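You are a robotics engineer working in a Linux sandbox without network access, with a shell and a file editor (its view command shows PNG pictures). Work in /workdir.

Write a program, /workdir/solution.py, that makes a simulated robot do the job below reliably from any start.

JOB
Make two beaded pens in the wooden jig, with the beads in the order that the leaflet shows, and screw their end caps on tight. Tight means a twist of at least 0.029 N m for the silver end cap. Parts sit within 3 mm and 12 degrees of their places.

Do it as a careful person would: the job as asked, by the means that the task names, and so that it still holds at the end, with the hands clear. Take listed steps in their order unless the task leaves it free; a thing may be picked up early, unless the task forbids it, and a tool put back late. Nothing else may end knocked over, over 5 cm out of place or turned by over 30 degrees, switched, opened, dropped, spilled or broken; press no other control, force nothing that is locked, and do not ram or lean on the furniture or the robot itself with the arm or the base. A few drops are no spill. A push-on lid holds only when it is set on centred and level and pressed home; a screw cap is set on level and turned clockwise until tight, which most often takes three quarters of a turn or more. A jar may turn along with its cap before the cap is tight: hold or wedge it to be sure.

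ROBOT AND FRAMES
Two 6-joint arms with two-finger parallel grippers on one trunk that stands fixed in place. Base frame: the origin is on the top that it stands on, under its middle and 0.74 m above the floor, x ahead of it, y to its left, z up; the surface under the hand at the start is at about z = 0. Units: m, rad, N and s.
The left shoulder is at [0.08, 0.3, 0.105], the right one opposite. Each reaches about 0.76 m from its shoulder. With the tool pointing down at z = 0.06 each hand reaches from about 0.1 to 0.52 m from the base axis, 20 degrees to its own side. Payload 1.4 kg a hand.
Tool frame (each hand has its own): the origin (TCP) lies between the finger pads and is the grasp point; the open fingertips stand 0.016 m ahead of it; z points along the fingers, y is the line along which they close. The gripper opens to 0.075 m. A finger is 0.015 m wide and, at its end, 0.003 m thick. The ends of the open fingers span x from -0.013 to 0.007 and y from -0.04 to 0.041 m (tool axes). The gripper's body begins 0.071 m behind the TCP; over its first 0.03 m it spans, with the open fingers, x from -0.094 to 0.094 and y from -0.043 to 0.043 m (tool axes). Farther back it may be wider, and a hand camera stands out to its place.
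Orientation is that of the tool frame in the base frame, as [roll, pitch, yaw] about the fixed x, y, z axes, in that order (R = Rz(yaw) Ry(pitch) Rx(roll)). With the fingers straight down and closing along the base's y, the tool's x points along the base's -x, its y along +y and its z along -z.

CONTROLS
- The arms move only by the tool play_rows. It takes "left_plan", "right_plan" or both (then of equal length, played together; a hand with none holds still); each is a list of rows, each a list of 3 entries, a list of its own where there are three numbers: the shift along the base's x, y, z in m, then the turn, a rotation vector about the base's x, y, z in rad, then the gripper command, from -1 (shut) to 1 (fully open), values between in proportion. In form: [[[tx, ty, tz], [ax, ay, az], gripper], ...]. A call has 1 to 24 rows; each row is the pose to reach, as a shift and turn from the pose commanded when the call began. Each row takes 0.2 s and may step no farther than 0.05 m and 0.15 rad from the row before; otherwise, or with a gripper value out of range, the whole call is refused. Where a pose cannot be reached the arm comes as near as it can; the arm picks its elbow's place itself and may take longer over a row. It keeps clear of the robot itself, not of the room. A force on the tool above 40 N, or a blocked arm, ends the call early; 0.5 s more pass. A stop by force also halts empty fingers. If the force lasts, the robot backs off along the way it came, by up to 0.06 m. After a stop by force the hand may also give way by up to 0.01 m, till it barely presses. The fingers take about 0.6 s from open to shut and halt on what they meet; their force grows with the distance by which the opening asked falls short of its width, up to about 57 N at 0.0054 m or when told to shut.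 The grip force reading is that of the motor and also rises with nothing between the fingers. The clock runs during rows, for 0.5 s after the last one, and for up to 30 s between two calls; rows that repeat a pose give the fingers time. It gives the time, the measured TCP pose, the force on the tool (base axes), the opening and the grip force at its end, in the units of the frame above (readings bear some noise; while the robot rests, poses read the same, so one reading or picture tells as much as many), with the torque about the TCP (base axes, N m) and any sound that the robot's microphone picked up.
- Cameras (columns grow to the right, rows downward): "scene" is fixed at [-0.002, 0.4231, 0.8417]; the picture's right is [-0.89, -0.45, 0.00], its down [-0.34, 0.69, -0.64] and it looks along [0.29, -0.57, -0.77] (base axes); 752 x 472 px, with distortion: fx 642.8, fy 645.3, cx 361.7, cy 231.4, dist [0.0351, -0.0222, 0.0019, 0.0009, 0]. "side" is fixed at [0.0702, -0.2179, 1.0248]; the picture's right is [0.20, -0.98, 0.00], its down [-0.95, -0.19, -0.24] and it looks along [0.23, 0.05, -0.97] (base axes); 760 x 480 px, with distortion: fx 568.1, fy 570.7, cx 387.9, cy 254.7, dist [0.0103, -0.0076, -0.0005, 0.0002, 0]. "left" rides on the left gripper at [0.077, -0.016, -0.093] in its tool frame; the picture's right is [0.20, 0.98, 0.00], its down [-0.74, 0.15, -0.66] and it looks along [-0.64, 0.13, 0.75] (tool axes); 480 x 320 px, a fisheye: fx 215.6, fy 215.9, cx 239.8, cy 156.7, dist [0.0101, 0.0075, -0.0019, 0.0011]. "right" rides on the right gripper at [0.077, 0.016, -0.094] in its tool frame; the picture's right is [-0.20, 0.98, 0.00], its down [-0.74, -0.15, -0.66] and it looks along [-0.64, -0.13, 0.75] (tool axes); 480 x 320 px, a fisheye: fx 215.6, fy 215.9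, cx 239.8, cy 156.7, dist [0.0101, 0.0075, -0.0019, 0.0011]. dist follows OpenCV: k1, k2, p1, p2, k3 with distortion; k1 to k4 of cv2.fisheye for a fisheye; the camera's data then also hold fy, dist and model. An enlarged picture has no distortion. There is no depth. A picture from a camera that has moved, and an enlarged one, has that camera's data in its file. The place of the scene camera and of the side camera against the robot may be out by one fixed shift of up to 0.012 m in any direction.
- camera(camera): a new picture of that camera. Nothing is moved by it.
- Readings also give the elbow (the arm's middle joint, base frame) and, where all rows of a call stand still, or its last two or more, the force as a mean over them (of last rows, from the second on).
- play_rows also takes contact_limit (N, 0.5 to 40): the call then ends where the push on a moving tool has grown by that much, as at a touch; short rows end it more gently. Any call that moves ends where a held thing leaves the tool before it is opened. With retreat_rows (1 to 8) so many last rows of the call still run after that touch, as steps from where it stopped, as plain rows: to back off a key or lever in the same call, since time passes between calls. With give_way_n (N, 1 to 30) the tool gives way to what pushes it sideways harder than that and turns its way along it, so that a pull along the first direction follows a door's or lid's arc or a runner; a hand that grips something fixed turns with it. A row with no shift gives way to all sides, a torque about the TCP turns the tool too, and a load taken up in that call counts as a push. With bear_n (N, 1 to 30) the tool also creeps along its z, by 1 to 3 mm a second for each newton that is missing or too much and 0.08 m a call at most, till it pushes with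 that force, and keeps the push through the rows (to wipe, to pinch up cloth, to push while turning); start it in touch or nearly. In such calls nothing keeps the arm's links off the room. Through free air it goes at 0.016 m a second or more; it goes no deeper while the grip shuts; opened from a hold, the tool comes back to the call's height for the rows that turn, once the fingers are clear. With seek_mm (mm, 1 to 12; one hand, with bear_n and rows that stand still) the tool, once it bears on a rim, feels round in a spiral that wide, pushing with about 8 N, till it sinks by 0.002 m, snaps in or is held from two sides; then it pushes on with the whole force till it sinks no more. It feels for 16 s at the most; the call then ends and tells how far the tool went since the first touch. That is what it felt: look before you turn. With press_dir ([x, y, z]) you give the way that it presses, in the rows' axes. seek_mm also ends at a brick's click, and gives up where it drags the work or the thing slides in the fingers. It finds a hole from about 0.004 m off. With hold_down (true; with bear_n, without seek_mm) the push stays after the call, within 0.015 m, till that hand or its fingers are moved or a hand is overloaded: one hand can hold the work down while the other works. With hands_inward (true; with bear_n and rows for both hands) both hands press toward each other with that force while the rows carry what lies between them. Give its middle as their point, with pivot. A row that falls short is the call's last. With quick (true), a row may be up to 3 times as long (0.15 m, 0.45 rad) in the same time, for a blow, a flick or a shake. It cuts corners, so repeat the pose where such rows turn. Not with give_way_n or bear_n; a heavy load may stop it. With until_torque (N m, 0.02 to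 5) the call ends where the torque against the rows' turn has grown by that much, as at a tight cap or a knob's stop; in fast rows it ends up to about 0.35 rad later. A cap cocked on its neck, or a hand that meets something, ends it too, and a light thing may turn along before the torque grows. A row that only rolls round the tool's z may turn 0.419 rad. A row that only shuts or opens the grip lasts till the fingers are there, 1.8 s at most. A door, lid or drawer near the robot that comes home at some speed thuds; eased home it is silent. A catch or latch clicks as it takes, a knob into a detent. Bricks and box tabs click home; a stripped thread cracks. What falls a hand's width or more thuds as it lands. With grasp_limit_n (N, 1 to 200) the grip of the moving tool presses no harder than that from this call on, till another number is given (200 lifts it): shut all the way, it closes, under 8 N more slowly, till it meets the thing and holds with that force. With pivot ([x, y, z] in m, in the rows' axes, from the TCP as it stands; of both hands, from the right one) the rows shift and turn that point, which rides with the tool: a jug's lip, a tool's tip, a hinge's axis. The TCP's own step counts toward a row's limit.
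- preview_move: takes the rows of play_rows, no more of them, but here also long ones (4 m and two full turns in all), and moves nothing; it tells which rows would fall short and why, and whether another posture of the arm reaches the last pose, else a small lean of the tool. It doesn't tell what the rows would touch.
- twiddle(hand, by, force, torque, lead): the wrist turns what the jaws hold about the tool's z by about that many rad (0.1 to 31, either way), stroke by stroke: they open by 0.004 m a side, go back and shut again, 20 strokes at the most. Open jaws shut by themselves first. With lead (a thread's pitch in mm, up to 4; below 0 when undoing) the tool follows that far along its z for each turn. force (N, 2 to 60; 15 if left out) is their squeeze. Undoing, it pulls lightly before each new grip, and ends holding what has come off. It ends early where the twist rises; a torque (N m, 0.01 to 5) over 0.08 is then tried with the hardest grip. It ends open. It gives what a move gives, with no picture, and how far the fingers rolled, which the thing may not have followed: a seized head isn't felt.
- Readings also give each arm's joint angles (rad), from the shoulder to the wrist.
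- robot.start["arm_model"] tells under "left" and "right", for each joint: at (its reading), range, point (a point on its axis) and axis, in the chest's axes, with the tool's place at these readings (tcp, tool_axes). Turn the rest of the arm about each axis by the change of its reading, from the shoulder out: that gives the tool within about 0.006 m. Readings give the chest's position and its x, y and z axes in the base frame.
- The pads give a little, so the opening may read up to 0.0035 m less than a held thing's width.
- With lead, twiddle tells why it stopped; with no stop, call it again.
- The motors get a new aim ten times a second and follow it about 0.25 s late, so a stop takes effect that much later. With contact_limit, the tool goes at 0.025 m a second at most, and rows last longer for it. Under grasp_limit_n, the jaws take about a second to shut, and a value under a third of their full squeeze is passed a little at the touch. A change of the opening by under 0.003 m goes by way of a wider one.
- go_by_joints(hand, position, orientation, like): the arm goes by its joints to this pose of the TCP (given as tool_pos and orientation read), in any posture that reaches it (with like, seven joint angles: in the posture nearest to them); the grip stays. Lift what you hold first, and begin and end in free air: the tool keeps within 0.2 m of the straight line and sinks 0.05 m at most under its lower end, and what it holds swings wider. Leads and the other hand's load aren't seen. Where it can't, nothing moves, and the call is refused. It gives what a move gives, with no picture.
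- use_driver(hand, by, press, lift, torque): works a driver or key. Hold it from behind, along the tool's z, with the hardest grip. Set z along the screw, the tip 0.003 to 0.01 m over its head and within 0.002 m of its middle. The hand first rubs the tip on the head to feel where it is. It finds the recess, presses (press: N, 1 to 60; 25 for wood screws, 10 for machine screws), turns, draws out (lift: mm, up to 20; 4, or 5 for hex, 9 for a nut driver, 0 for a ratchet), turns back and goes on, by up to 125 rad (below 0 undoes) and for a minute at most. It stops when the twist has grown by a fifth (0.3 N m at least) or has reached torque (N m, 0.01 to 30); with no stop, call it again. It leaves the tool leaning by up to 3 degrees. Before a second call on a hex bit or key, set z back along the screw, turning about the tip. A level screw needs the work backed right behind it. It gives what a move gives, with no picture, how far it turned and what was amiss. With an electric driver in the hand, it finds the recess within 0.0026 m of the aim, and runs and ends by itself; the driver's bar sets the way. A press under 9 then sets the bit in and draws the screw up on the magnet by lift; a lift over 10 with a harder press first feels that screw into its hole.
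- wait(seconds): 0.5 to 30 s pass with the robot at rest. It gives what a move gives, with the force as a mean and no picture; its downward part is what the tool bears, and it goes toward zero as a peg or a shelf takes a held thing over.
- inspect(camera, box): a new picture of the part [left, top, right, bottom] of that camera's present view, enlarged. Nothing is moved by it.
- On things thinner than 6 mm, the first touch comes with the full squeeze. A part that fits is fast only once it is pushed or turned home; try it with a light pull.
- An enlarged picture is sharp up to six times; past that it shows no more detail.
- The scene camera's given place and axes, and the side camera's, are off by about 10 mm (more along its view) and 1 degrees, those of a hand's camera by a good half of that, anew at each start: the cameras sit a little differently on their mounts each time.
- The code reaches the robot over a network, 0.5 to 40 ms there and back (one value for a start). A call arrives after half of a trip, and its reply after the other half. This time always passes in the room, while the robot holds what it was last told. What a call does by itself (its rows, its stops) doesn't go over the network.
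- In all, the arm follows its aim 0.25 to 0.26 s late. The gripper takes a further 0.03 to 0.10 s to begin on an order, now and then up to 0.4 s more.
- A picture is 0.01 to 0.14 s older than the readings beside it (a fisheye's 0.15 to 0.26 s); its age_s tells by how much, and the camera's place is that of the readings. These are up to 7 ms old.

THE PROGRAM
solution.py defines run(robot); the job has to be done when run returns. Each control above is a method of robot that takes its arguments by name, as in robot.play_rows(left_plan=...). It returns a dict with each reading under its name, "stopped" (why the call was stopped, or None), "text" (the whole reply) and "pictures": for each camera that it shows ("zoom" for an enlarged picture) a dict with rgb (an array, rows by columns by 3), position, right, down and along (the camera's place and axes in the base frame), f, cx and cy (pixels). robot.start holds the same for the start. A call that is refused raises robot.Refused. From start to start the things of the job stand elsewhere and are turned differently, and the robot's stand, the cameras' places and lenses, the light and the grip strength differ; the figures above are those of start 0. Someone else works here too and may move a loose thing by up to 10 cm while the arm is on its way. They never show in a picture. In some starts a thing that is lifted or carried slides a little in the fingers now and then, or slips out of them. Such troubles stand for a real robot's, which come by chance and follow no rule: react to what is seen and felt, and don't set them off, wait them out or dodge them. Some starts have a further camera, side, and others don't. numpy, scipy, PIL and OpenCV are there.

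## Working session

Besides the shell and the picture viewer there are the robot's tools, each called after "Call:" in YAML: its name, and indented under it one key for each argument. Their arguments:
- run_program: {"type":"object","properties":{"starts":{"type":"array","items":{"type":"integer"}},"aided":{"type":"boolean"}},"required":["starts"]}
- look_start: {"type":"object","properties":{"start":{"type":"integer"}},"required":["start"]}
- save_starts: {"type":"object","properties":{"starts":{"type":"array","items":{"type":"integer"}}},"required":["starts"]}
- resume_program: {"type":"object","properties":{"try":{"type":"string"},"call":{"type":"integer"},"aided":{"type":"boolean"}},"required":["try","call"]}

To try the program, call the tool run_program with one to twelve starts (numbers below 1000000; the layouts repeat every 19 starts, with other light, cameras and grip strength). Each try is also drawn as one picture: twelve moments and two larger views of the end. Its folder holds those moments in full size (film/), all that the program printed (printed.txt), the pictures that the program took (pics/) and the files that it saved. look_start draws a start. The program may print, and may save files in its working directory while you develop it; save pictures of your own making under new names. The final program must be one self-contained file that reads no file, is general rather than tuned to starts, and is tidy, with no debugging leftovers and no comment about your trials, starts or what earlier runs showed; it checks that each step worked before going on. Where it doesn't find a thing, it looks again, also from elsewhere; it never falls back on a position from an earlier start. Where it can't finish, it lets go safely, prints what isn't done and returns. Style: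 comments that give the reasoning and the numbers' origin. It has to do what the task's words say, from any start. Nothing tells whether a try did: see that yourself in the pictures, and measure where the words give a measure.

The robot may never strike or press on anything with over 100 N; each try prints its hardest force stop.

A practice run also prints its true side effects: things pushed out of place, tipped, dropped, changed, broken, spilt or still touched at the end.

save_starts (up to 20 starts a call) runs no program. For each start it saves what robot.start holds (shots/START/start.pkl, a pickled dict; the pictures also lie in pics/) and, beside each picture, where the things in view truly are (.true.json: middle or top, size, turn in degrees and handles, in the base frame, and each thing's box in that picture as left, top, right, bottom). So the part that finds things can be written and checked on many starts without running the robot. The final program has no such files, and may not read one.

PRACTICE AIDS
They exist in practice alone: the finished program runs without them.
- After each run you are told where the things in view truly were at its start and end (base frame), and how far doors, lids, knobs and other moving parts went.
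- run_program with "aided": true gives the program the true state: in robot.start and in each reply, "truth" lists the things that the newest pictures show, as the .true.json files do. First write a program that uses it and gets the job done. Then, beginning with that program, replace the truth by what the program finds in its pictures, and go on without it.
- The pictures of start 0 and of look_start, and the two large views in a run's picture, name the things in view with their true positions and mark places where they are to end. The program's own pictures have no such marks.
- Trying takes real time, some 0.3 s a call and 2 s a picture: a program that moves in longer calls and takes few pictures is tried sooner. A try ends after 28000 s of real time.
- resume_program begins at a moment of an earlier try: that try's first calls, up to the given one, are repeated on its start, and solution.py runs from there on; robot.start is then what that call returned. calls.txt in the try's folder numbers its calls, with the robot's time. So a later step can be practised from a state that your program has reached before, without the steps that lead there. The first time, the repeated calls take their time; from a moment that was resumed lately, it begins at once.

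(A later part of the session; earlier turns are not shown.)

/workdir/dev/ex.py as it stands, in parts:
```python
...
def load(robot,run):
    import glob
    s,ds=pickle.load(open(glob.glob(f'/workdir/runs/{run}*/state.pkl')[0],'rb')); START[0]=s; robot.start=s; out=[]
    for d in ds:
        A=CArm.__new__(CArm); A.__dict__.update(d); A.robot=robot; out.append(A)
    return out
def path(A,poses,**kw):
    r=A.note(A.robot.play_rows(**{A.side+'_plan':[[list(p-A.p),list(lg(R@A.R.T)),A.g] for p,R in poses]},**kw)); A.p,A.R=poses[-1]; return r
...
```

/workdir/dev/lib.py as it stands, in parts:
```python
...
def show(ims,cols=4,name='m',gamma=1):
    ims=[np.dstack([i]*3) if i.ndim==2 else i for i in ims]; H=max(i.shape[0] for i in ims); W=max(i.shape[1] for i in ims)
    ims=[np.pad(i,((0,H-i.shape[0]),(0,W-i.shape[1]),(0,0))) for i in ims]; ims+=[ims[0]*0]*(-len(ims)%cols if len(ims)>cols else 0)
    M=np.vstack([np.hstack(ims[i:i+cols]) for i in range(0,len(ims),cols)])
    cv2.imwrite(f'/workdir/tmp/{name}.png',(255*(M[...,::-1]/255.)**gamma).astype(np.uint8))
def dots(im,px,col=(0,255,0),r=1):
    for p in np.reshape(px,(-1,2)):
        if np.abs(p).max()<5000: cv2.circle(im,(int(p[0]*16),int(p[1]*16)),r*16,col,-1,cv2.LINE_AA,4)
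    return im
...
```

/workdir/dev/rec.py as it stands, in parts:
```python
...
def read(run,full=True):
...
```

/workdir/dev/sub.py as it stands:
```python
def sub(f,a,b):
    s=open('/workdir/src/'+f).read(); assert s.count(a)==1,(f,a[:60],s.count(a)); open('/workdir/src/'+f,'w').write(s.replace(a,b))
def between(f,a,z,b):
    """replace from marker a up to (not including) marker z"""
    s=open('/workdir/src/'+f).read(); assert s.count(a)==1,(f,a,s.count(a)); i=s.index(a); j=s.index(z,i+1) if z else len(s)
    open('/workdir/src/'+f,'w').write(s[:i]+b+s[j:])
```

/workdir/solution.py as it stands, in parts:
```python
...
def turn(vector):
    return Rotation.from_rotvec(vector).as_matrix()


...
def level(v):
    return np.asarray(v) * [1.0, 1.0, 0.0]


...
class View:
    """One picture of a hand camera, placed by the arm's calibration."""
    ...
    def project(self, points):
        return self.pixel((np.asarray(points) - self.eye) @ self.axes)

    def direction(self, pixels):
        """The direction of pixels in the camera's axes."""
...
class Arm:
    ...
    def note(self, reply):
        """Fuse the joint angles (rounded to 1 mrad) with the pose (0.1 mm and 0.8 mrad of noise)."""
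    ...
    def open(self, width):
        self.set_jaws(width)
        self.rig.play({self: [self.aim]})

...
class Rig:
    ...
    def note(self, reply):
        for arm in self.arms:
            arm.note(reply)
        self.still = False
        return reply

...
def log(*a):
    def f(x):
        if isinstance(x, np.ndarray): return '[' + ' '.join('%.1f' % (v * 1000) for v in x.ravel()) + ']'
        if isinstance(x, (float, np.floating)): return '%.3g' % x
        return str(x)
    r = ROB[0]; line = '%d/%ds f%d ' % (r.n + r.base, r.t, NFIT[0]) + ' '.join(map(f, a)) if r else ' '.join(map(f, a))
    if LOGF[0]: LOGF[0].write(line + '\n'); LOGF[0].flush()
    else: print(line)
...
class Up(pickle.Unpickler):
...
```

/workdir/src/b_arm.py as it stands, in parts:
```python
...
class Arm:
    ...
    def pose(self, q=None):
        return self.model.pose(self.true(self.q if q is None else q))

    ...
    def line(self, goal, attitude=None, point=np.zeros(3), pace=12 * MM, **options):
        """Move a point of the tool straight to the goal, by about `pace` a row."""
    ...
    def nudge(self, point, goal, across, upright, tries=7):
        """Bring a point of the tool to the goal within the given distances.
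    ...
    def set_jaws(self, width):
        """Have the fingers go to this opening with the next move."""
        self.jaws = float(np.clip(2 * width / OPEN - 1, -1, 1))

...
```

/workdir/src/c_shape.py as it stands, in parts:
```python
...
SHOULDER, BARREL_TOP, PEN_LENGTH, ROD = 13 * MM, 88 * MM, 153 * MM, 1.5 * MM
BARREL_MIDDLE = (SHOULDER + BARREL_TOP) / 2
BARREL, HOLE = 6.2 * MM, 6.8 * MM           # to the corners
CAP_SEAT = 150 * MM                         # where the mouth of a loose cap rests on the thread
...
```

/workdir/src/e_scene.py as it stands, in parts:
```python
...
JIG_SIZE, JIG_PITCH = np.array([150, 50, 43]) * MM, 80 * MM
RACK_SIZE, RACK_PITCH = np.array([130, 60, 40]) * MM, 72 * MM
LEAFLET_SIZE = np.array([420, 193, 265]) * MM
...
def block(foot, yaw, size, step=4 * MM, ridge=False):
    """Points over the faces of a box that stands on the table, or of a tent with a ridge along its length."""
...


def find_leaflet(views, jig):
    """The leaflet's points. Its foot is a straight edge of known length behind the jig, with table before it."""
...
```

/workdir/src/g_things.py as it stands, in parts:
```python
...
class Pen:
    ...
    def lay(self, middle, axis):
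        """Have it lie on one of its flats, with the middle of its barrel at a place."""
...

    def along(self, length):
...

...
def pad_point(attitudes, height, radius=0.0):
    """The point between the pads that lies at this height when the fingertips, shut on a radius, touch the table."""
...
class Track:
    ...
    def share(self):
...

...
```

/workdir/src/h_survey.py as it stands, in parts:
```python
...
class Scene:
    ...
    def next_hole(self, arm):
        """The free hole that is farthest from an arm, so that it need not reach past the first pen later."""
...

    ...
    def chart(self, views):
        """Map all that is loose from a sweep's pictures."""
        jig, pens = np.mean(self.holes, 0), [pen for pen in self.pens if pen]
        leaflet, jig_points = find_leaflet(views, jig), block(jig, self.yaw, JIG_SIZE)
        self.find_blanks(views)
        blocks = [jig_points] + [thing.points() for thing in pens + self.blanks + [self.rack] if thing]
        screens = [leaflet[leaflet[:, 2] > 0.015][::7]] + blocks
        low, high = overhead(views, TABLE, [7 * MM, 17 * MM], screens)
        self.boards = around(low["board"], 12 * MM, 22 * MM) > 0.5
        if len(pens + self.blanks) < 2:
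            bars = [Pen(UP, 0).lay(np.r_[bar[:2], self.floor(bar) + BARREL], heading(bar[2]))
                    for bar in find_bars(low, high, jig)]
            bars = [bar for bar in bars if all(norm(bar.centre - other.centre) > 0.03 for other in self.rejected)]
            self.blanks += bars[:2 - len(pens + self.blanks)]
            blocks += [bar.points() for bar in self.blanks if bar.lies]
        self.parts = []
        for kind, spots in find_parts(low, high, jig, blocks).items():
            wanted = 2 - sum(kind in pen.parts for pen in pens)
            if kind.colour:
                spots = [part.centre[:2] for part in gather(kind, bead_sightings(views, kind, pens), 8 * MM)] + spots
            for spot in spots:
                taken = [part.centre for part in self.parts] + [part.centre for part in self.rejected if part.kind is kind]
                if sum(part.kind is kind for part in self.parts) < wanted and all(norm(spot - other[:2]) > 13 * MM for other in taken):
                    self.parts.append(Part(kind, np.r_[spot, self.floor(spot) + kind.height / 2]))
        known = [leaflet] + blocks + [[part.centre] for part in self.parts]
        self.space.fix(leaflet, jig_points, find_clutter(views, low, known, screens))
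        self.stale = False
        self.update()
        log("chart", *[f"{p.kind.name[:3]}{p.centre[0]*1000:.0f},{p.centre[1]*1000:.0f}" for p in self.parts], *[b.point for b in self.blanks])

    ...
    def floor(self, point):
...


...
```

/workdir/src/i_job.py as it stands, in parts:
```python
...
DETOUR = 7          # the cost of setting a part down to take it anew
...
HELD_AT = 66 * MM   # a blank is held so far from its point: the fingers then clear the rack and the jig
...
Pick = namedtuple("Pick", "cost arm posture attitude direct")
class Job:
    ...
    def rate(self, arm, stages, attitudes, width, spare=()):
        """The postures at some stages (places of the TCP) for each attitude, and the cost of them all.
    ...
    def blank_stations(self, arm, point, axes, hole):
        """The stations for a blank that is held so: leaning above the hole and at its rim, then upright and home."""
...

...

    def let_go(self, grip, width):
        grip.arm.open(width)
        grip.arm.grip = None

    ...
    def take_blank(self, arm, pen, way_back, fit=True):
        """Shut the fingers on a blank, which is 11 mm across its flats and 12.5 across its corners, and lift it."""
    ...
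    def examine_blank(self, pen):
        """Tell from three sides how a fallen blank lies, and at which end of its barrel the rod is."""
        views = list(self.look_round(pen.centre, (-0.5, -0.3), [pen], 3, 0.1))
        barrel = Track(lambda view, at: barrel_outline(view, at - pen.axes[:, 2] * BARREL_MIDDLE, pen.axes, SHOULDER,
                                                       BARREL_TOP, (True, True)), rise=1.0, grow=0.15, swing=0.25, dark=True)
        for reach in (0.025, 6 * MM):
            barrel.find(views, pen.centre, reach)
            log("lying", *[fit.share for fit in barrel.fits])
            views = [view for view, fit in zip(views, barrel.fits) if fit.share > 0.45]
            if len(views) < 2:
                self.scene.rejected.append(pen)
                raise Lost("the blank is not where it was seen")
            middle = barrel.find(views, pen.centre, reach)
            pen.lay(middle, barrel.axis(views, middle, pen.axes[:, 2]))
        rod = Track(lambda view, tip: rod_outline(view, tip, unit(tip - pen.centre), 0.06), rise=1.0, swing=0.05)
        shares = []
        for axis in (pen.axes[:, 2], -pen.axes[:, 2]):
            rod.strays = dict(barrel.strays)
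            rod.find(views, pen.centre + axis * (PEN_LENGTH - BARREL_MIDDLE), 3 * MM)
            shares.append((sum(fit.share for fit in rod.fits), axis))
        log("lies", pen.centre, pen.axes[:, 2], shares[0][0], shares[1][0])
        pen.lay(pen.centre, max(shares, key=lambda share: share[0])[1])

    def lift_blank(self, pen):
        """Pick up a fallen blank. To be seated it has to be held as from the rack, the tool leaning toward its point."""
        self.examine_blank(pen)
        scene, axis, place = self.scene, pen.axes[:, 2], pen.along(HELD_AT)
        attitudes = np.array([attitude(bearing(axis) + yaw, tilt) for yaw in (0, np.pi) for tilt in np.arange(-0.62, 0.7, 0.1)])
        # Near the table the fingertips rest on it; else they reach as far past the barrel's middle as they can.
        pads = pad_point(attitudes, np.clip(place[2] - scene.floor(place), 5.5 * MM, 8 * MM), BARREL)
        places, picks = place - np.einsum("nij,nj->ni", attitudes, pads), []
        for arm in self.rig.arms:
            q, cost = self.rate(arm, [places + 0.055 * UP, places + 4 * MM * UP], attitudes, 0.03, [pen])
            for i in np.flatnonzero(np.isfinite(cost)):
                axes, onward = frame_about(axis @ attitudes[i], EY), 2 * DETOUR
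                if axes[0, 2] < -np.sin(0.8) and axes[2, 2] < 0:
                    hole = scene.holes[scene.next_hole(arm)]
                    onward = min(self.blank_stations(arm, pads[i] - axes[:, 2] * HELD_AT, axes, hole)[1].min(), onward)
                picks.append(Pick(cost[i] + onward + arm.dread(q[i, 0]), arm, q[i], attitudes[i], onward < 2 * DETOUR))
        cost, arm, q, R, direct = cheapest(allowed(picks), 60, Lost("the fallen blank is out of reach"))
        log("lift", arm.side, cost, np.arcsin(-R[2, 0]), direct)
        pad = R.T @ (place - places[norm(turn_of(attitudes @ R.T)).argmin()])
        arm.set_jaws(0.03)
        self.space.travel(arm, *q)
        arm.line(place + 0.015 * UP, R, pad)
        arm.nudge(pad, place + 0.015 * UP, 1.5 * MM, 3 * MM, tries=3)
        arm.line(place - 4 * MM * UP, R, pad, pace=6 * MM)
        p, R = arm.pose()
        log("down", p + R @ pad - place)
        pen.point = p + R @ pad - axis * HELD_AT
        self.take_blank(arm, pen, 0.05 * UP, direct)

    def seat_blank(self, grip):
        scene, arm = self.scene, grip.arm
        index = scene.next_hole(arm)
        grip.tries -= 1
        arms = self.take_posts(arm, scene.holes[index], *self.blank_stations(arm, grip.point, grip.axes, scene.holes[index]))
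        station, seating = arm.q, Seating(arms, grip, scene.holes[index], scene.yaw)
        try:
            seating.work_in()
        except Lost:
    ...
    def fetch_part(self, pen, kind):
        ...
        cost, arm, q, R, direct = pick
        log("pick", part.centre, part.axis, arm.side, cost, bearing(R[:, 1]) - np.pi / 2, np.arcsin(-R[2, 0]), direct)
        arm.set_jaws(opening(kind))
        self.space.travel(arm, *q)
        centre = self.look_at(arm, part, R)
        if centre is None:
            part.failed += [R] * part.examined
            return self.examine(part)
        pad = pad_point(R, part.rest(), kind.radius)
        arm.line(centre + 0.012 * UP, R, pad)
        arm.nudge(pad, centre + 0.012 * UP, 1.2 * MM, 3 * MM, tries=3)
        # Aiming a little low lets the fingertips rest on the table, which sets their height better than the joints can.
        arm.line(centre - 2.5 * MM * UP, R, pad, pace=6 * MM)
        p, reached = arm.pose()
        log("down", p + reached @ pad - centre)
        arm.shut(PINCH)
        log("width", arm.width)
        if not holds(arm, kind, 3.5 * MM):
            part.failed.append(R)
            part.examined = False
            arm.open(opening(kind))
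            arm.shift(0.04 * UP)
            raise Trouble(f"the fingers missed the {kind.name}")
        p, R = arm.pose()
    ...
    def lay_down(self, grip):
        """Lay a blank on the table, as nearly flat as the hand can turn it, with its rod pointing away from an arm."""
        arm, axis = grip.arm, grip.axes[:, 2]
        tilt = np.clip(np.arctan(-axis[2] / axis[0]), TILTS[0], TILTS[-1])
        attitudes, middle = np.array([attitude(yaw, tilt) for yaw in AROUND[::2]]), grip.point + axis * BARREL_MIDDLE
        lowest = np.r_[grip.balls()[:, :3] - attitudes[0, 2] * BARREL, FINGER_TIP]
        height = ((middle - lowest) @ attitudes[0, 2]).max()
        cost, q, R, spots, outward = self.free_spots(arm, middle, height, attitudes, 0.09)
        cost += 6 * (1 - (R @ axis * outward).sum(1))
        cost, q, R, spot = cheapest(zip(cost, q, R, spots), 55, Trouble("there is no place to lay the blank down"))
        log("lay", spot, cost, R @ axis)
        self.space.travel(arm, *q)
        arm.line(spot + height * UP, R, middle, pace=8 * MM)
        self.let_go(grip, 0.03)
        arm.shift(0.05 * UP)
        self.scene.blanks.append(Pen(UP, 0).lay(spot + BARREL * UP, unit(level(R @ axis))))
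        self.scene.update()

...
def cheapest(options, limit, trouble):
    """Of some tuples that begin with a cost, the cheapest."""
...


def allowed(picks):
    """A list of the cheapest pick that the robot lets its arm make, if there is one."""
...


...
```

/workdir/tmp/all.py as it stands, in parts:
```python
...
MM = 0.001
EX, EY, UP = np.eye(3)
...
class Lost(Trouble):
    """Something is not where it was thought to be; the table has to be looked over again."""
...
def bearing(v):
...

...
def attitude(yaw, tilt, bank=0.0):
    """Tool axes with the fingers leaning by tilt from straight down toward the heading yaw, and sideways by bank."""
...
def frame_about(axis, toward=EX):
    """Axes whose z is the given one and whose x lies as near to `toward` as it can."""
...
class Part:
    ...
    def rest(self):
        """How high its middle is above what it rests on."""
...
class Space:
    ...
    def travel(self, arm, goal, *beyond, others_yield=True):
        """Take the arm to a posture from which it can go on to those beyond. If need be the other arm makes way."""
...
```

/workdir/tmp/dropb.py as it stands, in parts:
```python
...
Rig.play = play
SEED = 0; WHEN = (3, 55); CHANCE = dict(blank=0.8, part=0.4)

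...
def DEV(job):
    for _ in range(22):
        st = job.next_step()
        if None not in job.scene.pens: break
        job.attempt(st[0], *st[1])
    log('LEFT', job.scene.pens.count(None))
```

View /workdir/tmp/m.png

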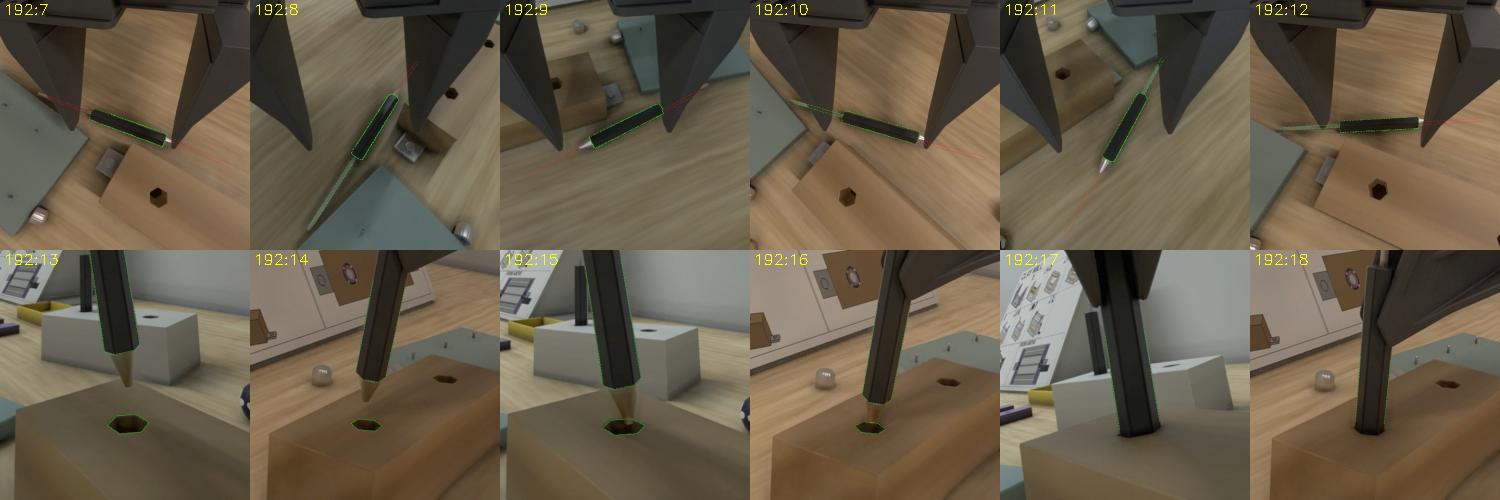

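```bash
cd /workdir; python3 - <<'E' 2>/dev/null
import sys,glob,pickle; sys.path[:0]=['/workdir/dev','/workdir','/workdir/tmp']
import solution as S, numpy as np, cv2
from rec import *
from lib import show,label,dots
run='056_start192'; job=S.Up(open(sorted(glob.glob(f'runs/{run}/ck*.pkl'))[0],'rb')).load(); V=[]
for nm,k,r in read(run)[1:]:
    if isinstance(r,str): continue
    if nm=='inspect': a=job.rig.arms[k['camera']=='right']; V.append(S.View(a,r['pictures']['zoom']))
    elif 'left_tool_pos' in r:
        for a in job.rig.arms: a.note(r)
jig=np.mean(job.scene.holes,0); ims=[]
V=[v for v in V if np.ptp(v.direction([[0,v.size[1]/2],[v.size[0],v.size[1]/2]])[:,0])>0.7]
for v in V[:6]:
    im=v.rgb.copy()
    for size in (S.JIG_SIZE,np.array([.194,.024,.006])):
        c=np.array([[x,y,z] for x in(-.5,.5) for y in(-.5,.5) for z in(0,1)])*size@S.turn(S.UP*job.scene.yaw).T+S.level(jig)
        dots(im,v.project(c),(0,255,0) if size[2]>.02 else (255,0,0),2)
    ims.append(im)
show(ims,3)
E
```

```text
(no output)
```

View /workdir/tmp/m.png

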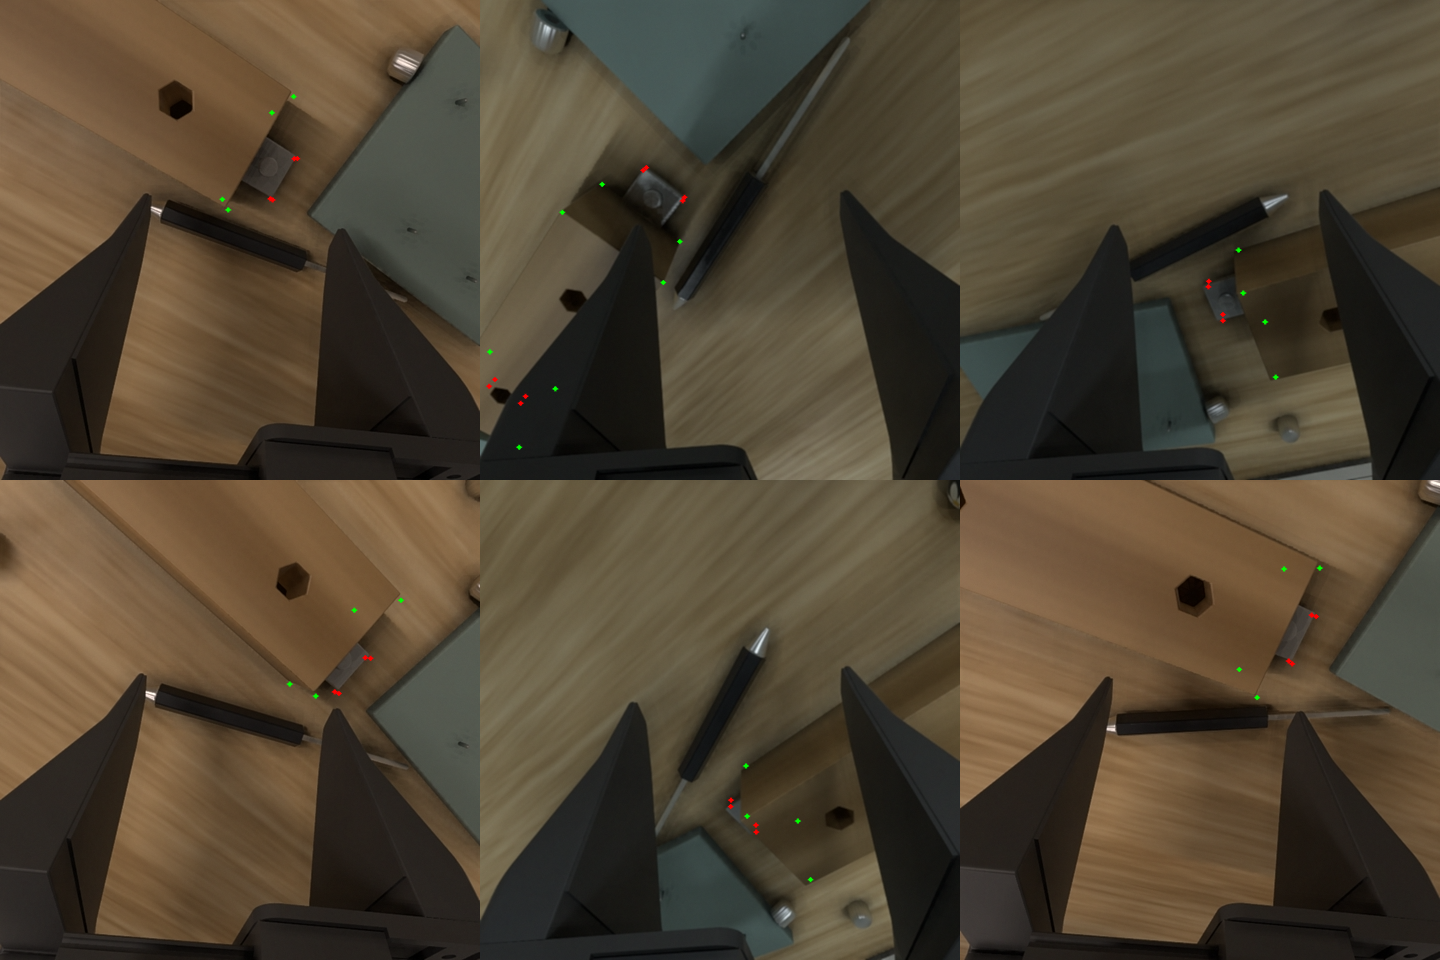

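```bash
cd /workdir; python3 - <<'E'
import sys; sys.path.insert(0,'dev')
from sub import *
sub('e_scene.py','''RACK_SIZE, RACK_PITCH''','''JIG_LUGS = np.array([194, 24, 6]) * MM   # by which it is screwed down
RACK_SIZE, RACK_PITCH''')
sub('h_survey.py','''        leaflet, jig_points = find_leaflet(views, jig), block(jig, self.yaw, JIG_SIZE)
''','''        leaflet = find_leaflet(views, jig)
        jig_points = np.r_[block(jig, self.yaw, JIG_SIZE), block(jig, self.yaw, JIG_LUGS)]
''')
f='i_job.py'
between(f,'''        pen.lay(pen.centre, max(shares''','''    def seat_blank''','''        pen.lay(pen.centre, max(shares, key=lambda share: share[0])[1])
        # The cameras misjudge its height by up to 8 mm, but one end or the other rests on something.
        ends = pen.along(SHOULDER), pen.along(BARREL_TOP)
        pen.point[2] += max([self.scene.floor(end) + FLAT - end[2] for end in ends] + [-5 * MM])

    def lift_blank(self, pen):
        """Pick up a fallen blank, if possible as from the rack: with the tool leaning toward its point by 0.8 to 1.15."""
        self.examine_blank(pen)
        scene, axis, place, picks = self.scene, pen.axes[:, 2], pen.along(HELD_AT), []
        poses = itertools.product((0, np.pi), np.arange(-0.66, 0.7, 0.06))
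        attitudes = np.array([attitude(bearing(axis) + yaw, tilt) for yaw, tilt in poses])
        places = place - np.einsum("nij,nj->ni", attitudes, pad_point(attitudes, FLAT))
        for arm in self.rig.arms:
            postures, costs = self.rate(arm, [places + 0.055 * UP, places + 4 * MM * UP], attitudes, 0.028, [pen])
            for cost, q, R in zip(costs, postures, attitudes):
                axes, onward = frame_about(axis @ R, EY), np.inf
                lean = np.arctan2(-axes[0, 2], -axes[2, 2])
                if 0.8 < lean < 1.15 and cost < 60:
                    point, hole = pad_point(R, FLAT) - axes[:, 2] * HELD_AT, scene.holes[scene.next_hole(arm)]
                    onward = self.blank_stations(arm, point, axes, hole)[1].min() + 15 * max(lean - 0.95, 0)
                picks.append(Pick(cost + min(onward, 2 * DETOUR), arm, q, R, onward < 2 * DETOUR))
        cost, arm, q, R, direct = cheapest(allowed(picks), 60, Lost("the fallen blank is out of reach"))
        log("lift", arm.side, cost, np.arcsin(-R[2, 0]), direct)
        arm.set_jaws(0.028)
        self.space.travel(arm, *q)
        self.come_down(arm, place, R, pad_point(R, FLAT))
        self.take_blank(arm, pen, 0.05 * UP, direct)

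''')
sub(f,'''        pad = pad_point(R, part.rest(), kind.radius)
        arm.line(centre + 0.012 * UP, R, pad)
        arm.nudge(pad, centre + 0.012 * UP, 1.2 * MM, 3 * MM, tries=3)
        # Aiming a little low lets the fingertips rest on the table, which sets their height better than the joints can.
        arm.line(centre - 2.5 * MM * UP, R, pad, pace=6 * MM)
        p, reached = arm.pose()
        log("down", p + reached @ pad - centre)
''','''        self.come_down(arm, centre, R, pad_point(R, part.rest(), kind.radius))
''')
sub(f,'''    def let_go(self, grip, width):''','''    def come_down(self, arm, centre, R, pad):
        """Bring a point between the open fingers to the middle of a thing that lies on the table."""
        arm.line(centre + 0.012 * UP, R, pad)
        arm.nudge(pad, centre + 0.012 * UP, 1.2 * MM, 3 * MM, tries=3)
        # Aiming a little low lets the fingertips rest on the table, which sets their height better than the joints can.
        arm.line(centre - 2.5 * MM * UP, R, pad, pace=6 * MM)
        log("down", arm.pose()[0] + arm.pose()[1] @ pad - centre)

    def let_go(self, grip, width):''')
sub(f,'spot + BARREL * UP, unit','spot + FLAT * UP, unit')
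sub('h_survey.py','self.floor(bar) + BARREL]','self.floor(bar) + FLAT]')
sub('c_shape.py','''BARREL, HOLE = 6.2 * MM, 6.8 * MM           # to the corners''','''FLAT, BARREL, HOLE = 5.5 * MM, 6.2 * MM, 6.8 * MM       # from the axis to a flat, a corner, and a hole's corner''')
E
sed -i 's/SEED = 0; WHEN = (3, 55)/SEED = 1; WHEN = (3, 50)/; s/blank=0.8/blank=0.9/' tmp/dropb.py; sed -i 's/range(22)/range(30)/' tmp/dropb.py; dev/mk.sh "" tmp/dropb.py
```

```text
(no output)
```

Call:
run_program:
  starts: [190,193,194,195,196,197]

```text
start 190: the program ran to its end; ended at 687 s after 582 calls; force stops 0; side effects: pen blank is still touched; picture: runs/057_start190/film.png
truly, at the start (base frame, m): pen blank middle [0.417, 0.09, 0.082], turned -85.0 degrees; purple round bead middle [0.346, 0.235, 0.008], turned 160.0 degrees; black daisy bead middle [0.25, -0.042, 0.009], turned -87.0 degrees; yellow drum bead middle [0.248, -0.083, 0.007], turned 98.0 degrees; pink round bead middle [0.093, 0.008, 0.007], turned 30.0 degrees; pen blank middle [0.421, 0.018, 0.082], turned -85.0 degrees; purple round bead middle [0.211, -0.092, 0.008], turned 100.0 degrees; black daisy bead middle [0.376, -0.259, 0.009], turned -11.0 degrees; yellow drum bead middle [0.272, -0.29, 0.017], turned 130.0 degrees; pink round bead middle [0.331, -0.459, 0.007], turned 139.0 degrees; silver end cap middle [0.322, 0.072, 0.017], turned -45.0 degrees; silver end cap middle [0.425, -0.064, 0.007], turned 18.0 degrees; bearing cover middle [0.365, 0.3, 0.005], turned -87.0 degrees; bearing cover middle [0.365, 0.36, 0.005], turned -93.0 degrees; catch tray middle [0.48, 0.325, 0.009], turned -90.0 degrees; crank handle middle [0.237, 0.321, 0.009], turned -90.0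 degrees
truly, at the end (base frame, m): pen blank middle [0.463, -0.426, 0.062], turned 69.0 degrees; purple round bead middle [0.346, 0.235, 0.008], turned 160.0 degrees; black daisy bead middle [0.25, -0.042, 0.009], turned -87.0 degrees; yellow drum bead middle [0.248, -0.083, 0.007], turned 98.0 degrees; pink round bead middle [0.093, 0.008, 0.007], turned 30.0 degrees; pen blank middle [0.325, -0.05, 0.082], turned -88.0 degrees; purple round bead middle [0.211, -0.092, 0.008], turned 100.0 degrees; black daisy bead middle [0.376, -0.259, 0.009], turned -11.0 degrees; yellow drum bead middle [0.272, -0.29, 0.017], turned 130.0 degrees; pink round bead middle [0.331, -0.459, 0.007], turned 139.0 degrees; silver end cap middle [0.322, 0.072, 0.017], turned -45.0 degrees; silver end cap middle [0.425, -0.064, 0.007], turned 18.0 degrees; crank handle middle [0.237, 0.321, 0.009], turned -90.0 degrees; bearing cover middle [0.365, 0.3, 0.005], turned -87.0 degrees; bearing cover middle [0.365, 0.36, 0.005], turned -93.0 degrees; bead board middle [0.216, -0.304, 0.008], turned -112.0 degrees
Trouble: the blank does not go into the jig
Trouble: the blank and its hole are not seen well enough
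Trouble: the blank and its hole are not seen well enough
Trouble: the blank and its hole are not seen well enough
Trouble: the blank does not go into the jig
Trouble: no posture serves both hands at the jig
Trouble: no posture serves both hands at the jig
Trouble: no posture serves both hands at the jig
Trouble: the blank is not where it was seen

start 193: the program ran to its end; ended at 798 s after 641 calls; force stops 0; side effects: none; picture: runs/057_start193/film.png
truly, at the start (base frame, m): pen blank middle [0.518, 0.24, 0.082], turned -100.0 degrees; purple round bead middle [0.227, 0.063, 0.008], turned 23.0 degrees; black daisy bead middle [0.499, 0.109, 0.009], turned 173.0 degrees; yellow drum bead middle [0.232, -0.028, 0.007], turned 120.0 degrees; pink round bead middle [0.279, 0.051, 0.007], turned -20.0 degrees; pen blank middle [0.503, 0.17, 0.082], turned -100.0 degrees; purple round bead middle [0.246, -0.316, 0.008], turned -118.0 degrees; black daisy bead middle [0.35, -0.234, 0.019], turned -152.0 degrees; yellow drum bead middle [0.227, -0.202, 0.007], turned 8.0 degrees; pink round bead middle [0.517, 0.015, 0.007], turned -46.0 degrees; silver end cap middle [0.368, 0.271, 0.007], turned 124.0 degrees; silver end cap middle [0.386, -0.253, 0.017], turned -104.0 degrees; bearing cover middle [0.415, 0.35, 0.005], turned -87.0 degrees; bead board middle [0.358, -0.266, 0.008], turned -90.0 degrees; bearing cover middle [0.415, 0.41, 0.005], turned -93.0 degrees; pen blank rack middle [0.51, 0.205, 0.02], turned -100.0 degrees
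truly, at the end (base frame, m): pen blank middle [0.516, 0.239, 0.082], turned -100.0 degrees; purple round bead middle [0.227, 0.063, 0.008], turned 23.0 degrees; black daisy bead middle [0.499, 0.109, 0.009], turned 173.0 degrees; yellow drum bead middle [0.232, -0.028, 0.007], turned 120.0 degrees; pink round bead middle [0.279, 0.051, 0.007], turned -20.0 degrees; pen blank middle [0.269, -0.083, 0.006], turned -50.0 degrees; purple round bead middle [0.246, -0.316, 0.008], turned -118.0 degrees; black daisy bead middle [0.35, -0.234, 0.019], turned -152.0 degrees; yellow drum bead middle [0.227, -0.202, 0.007], turned 8.0 degrees; pink round bead middle [0.517, 0.015, 0.007], turned -46.0 degrees; silver end cap middle [0.368, 0.271, 0.007], turned 124.0 degrees; silver end cap middle [0.386, -0.253, 0.017], turned -104.0 degrees; bead board middle [0.358, -0.266, 0.008], turned -90.0 degrees; crank handle middle [0.287, 0.371, 0.009], turned -90.0 degrees; bead board middle [0.355, 0.16, 0.008], turned -90.0 degrees; bearing cover middle [0.415, 0.35, 0.005], turned -87.0 degrees
Trouble: the load has slipped out of the fingers
Trouble: the load has slipped out of the fingers

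start 194: the program ran to its end; ended at 1046 s after 984 calls; force stops 0; side effects: pen blank is still touched; picture: runs/057_start194/film.png
truly, at the start (base frame, m): pen blank middle [0.492, 0.153, 0.082], turned -73.0 degrees; purple round bead middle [0.406, -0.131, 0.008], turned -66.0 degrees; black daisy bead middle [0.229, 0.13, 0.009], turned 150.0 degrees; yellow drum bead middle [0.245, -0.185, 0.007], turned 121.0 degrees; pink round bead middle [0.219, 0.065, 0.007], turned -33.0 degrees; pen blank middle [0.51, 0.083, 0.082], turned -73.0 degrees; purple round bead middle [0.256, -0.082, 0.008], turned -67.0 degrees; black daisy bead middle [0.458, -0.159, 0.009], turned 133.0 degrees; yellow drum bead middle [0.379, -0.044, 0.007], turned 169.0 degrees; pink round bead middle [0.427, -0.088, 0.007], turned -12.0 degrees; silver end cap middle [0.322, 0.159, 0.017], turned -82.0 degrees; silver end cap middle [0.412, -0.215, 0.007], turned 118.0 degrees; bearing cover middle [0.365, 0.3, 0.005], turned -87.0 degrees; bearing cover middle [0.365, 0.36, 0.005], turned -93.0 degrees; catch tray middle [0.48, 0.325, 0.009], turned -90.0 degrees; bead board middle [0.305, -0.29, 0.008], turned -90.0 degrees
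truly, at the end (base frame, m): pen blank middle [0.421, -0.409, 0.064], turned -110.0 degrees; purple round bead middle [0.406, -0.131, 0.008], turned -66.0 degrees; black daisy bead middle [0.233, 0.123, 0.009], turned 148.0 degrees; yellow drum bead middle [0.245, -0.185, 0.007], turned 121.0 degrees; pink round bead middle [0.219, 0.065, 0.007], turned -33.0 degrees; pen blank middle [0.437, -0.236, 0.006], turned 44.0 degrees; purple round bead middle [0.256, -0.082, 0.008], turned -67.0 degrees; black daisy bead middle [0.458, -0.159, 0.009], turned 133.0 degrees; yellow drum bead middle [0.379, -0.044, 0.007], turned 169.0 degrees; pink round bead middle [0.427, -0.088, 0.007], turned -12.0 degrees; silver end cap middle [0.322, 0.159, 0.017], turned -82.0 degrees; silver end cap middle [0.427, -0.206, 0.007], turned 146.0 degrees; bead board middle [0.364, 0.096, 0.008], turned -99.0 degrees; bead board middle [0.306, -0.288, 0.008], turned -91.0 degrees; pen blank rack middle [0.499, 0.119, 0.02], turned -73.0 degrees; bearing cover middle [0.365, 0.3, 0.005], turned -87.0 degrees
Trouble: the blank did not stay in the jig
Trouble: the fingers missed the blank
Trouble: the fingers missed the blank
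Trouble: the blank is not where it was seen
Trouble: the fingers missed the blank
Trouble: the load has slipped out of the fingers
Trouble: the blank does not go into the jig
Trouble: the blank and its hole are not seen well enough
Trouble: no posture serves both hands at the jig
Trouble: no posture serves both hands at the jig

start 195: the program ran to its end; ended at 240 s after 240 calls; force stops 0; side effects: none; picture: runs/057_start195/film.png
truly, at the start (base frame, m): pen blank middle [0.464, 0.183, 0.082], turned -75.0 degrees; purple round bead middle [0.562, 0.213, 0.008], turned -96.0 degrees; black daisy bead middle [0.246, -0.07, 0.009], turned -56.0 degrees; yellow drum bead middle [0.44, -0.072, 0.007], turned 6.0 degrees; pink round bead middle [0.299, -0.085, 0.007], turned -51.0 degrees; pen blank middle [0.48, 0.113, 0.082], turned -75.0 degrees; purple round bead middle [0.224, -0.129, 0.008], turned -56.0 degrees; black daisy bead middle [0.267, -0.313, 0.009], turned 53.0 degrees; yellow drum bead middle [0.43, -0.166, 0.007], turned -27.0 degrees; pink round bead middle [0.463, -0.124, 0.007], turned -110.0 degrees; silver end cap middle [0.461, 0.025, 0.007], turned 135.0 degrees; silver end cap middle [0.471, -0.202, 0.007], turned 48.0 degrees; bearing cover middle [0.415, 0.35, 0.005], turned -87.0 degrees; bead board middle [0.355, -0.24, 0.008], turned -90.0 degrees; bearing cover middle [0.415, 0.41, 0.005], turned -93.0 degrees; crank handle middle [0.287, 0.371, 0.009], turned -90.0 degrees
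truly, at the end (base frame, m): pen blank middle [0.375, -0.08, 0.082], turned -149.0 degrees; purple round bead middle [0.562, 0.213, 0.008], turned -96.0 degrees; black daisy bead middle [0.246, -0.07, 0.009], turned -56.0 degrees; yellow drum bead middle [0.44, -0.072, 0.007], turned 6.0 degrees; pink round bead middle [0.299, -0.085, 0.007], turned -51.0 degrees; pen blank middle [0.375, 0.0, 0.082], turned -90.0 degrees; purple round bead middle [0.224, -0.129, 0.008], turned -56.0 degrees; black daisy bead middle [0.267, -0.313, 0.009], turned 53.0 degrees; yellow drum bead middle [0.43, -0.166, 0.007], turned -27.0 degrees; pink round bead middle [0.463, -0.124, 0.007], turned -110.0 degrees; silver end cap middle [0.461, 0.025, 0.007], turned 135.0 degrees; silver end cap middle [0.471, -0.202, 0.007], turned 48.0 degrees; bead board middle [0.355, 0.16, 0.008], turned -90.0 degrees; pen blank rack middle [0.47, 0.148, 0.02], turned -75.0 degrees; bead board middle [0.355, -0.24, 0.008], turned -90.0 degrees; leaflet middle [0.628, -0.16, 0.133], turned -93.0 degrees
Trouble: the load has slipped out of the fingers

start 196: the program ran to its end; ended at 239 s after 244 calls; force stops 0; side effects: none; picture: runs/057_start196/film.png
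truly, at the start (base frame, m): pen blank middle [0.463, 0.227, 0.082], turned -84.0 degrees; purple round bead middle [0.26, 0.033, 0.008], turned -111.0 degrees; black daisy bead middle [0.304, 0.006, 0.009], turned -84.0 degrees; yellow drum bead middle [0.601, 0.09, 0.007], turned -155.0 degrees; pink round bead middle [0.535, 0.247, 0.007], turned 40.0 degrees; pen blank middle [0.467, 0.155, 0.082], turned -84.0 degrees; purple round bead middle [0.198, -0.116, 0.008], turned 61.0 degrees; black daisy bead middle [0.229, -0.035, 0.009], turned -22.0 degrees; yellow drum bead middle [0.457, -0.199, 0.007], turned -4.0 degrees; pink round bead middle [0.155, -0.164, 0.007], turned 145.0 degrees; silver end cap middle [0.443, 0.067, 0.007], turned 48.0 degrees; silver end cap middle [0.191, -0.026, 0.007], turned -67.0 degrees; bearing cover middle [0.415, 0.35, 0.005], turned -87.0 degrees; bead board middle [0.355, -0.24, 0.008], turned -90.0 degrees; pen blank rack middle [0.464, 0.191, 0.02], turned -84.0 degrees; bearing cover middle [0.415, 0.41, 0.005], turned -93.0 degrees
truly, at the end (base frame, m): pen blank middle [0.375, -0.08, 0.082], turned -91.0 degrees; purple round bead middle [0.26, 0.033, 0.008], turned -111.0 degrees; black daisy bead middle [0.304, 0.006, 0.009], turned -84.0 degrees; yellow drum bead middle [0.601, 0.09, 0.007], turned -155.0 degrees; pink round bead middle [0.535, 0.247, 0.007], turned 40.0 degrees; pen blank middle [0.375, 0.0, 0.082], turned -30.0 degrees; purple round bead middle [0.198, -0.116, 0.008], turned 61.0 degrees; black daisy bead middle [0.229, -0.035, 0.009], turned -22.0 degrees; yellow drum bead middle [0.457, -0.199, 0.007], turned -4.0 degrees; pink round bead middle [0.155, -0.164, 0.007], turned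 145.0 degrees; silver end cap middle [0.443, 0.067, 0.007], turned 48.0 degrees; silver end cap middle [0.191, -0.026, 0.007], turned -67.0 degrees; bead board middle [0.355, -0.24, 0.008], turned -90.0 degrees; bead board middle [0.355, 0.16, 0.008], turned -90.0 degrees; leaflet middle [0.605, -0.176, 0.133], turned -88.0 degrees; pen blank rack middle [0.463, 0.19, 0.02], turned -85.0 degrees
Trouble: the load has slipped out of the fingers

start 197: the program ran to its end; ended at 152 s after 146 calls; force stops 0; side effects: none; picture: runs/057_start197/film.png
truly, at the start (base frame, m): pen blank middle [0.513, 0.19, 0.082], turned -97.0 degrees; purple round bead middle [0.684, 0.076, 0.008], turned 151.0 degrees; black daisy bead middle [0.456, -0.062, 0.009], turned -132.0 degrees; yellow drum bead middle [0.306, 0.272, 0.007], turned -145.0 degrees; pink round bead middle [0.44, 0.173, 0.007], turned -115.0 degrees; pen blank middle [0.501, 0.119, 0.082], turned -97.0 degrees; purple round bead middle [0.264, -0.245, 0.008], turned -8.0 degrees; black daisy bead middle [0.412, -0.245, 0.009], turned 28.0 degrees; yellow drum bead middle [0.277, -0.122, 0.017], turned 33.0 degrees; pink round bead middle [0.227, -0.044, 0.008], turned 93.0 degrees; silver end cap middle [0.197, 0.043, 0.007], turned 153.0 degrees; silver end cap middle [0.419, -0.201, 0.007], turned 141.0 degrees; bearing cover middle [0.415, 0.35, 0.005], turned -87.0 degrees; bearing cover middle [0.415, 0.41, 0.005], turned -93.0 degrees; crank handle middle [0.287, 0.371, 0.009], turned -90.0 degrees; bead board middle [0.355, 0.16, 0.008], turned -90.0 degrees
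truly, at the end (base frame, m): pen blank middle [0.375, -0.08, 0.082], turned -147.0 degrees; purple round bead middle [0.684, 0.076, 0.008], turned 151.0 degrees; black daisy bead middle [0.456, -0.062, 0.009], turned -132.0 degrees; yellow drum bead middle [0.306, 0.272, 0.007], turned -145.0 degrees; pink round bead middle [0.44, 0.173, 0.007], turned -115.0 degrees; pen blank middle [0.375, 0.0, 0.082], turned -149.0 degrees; purple round bead middle [0.264, -0.245, 0.008], turned -8.0 degrees; black daisy bead middle [0.412, -0.245, 0.009], turned 28.0 degrees; yellow drum bead middle [0.277, -0.122, 0.017], turned 33.0 degrees; pink round bead middle [0.227, -0.044, 0.008], turned 93.0 degrees; silver end cap middle [0.197, 0.043, 0.007], turned 153.0 degrees; silver end cap middle [0.419, -0.201, 0.007], turned 141.0 degrees; bead board middle [0.255, -0.129, 0.008], turned -91.0 degrees; bead board middle [0.355, 0.16, 0.008], turned -90.0 degrees; pen blank rack middle [0.506, 0.155, 0.02], turned -97.0 degrees; bearing cover middle [0.415, 0.35, 0.005], turned -87.0 degrees
```

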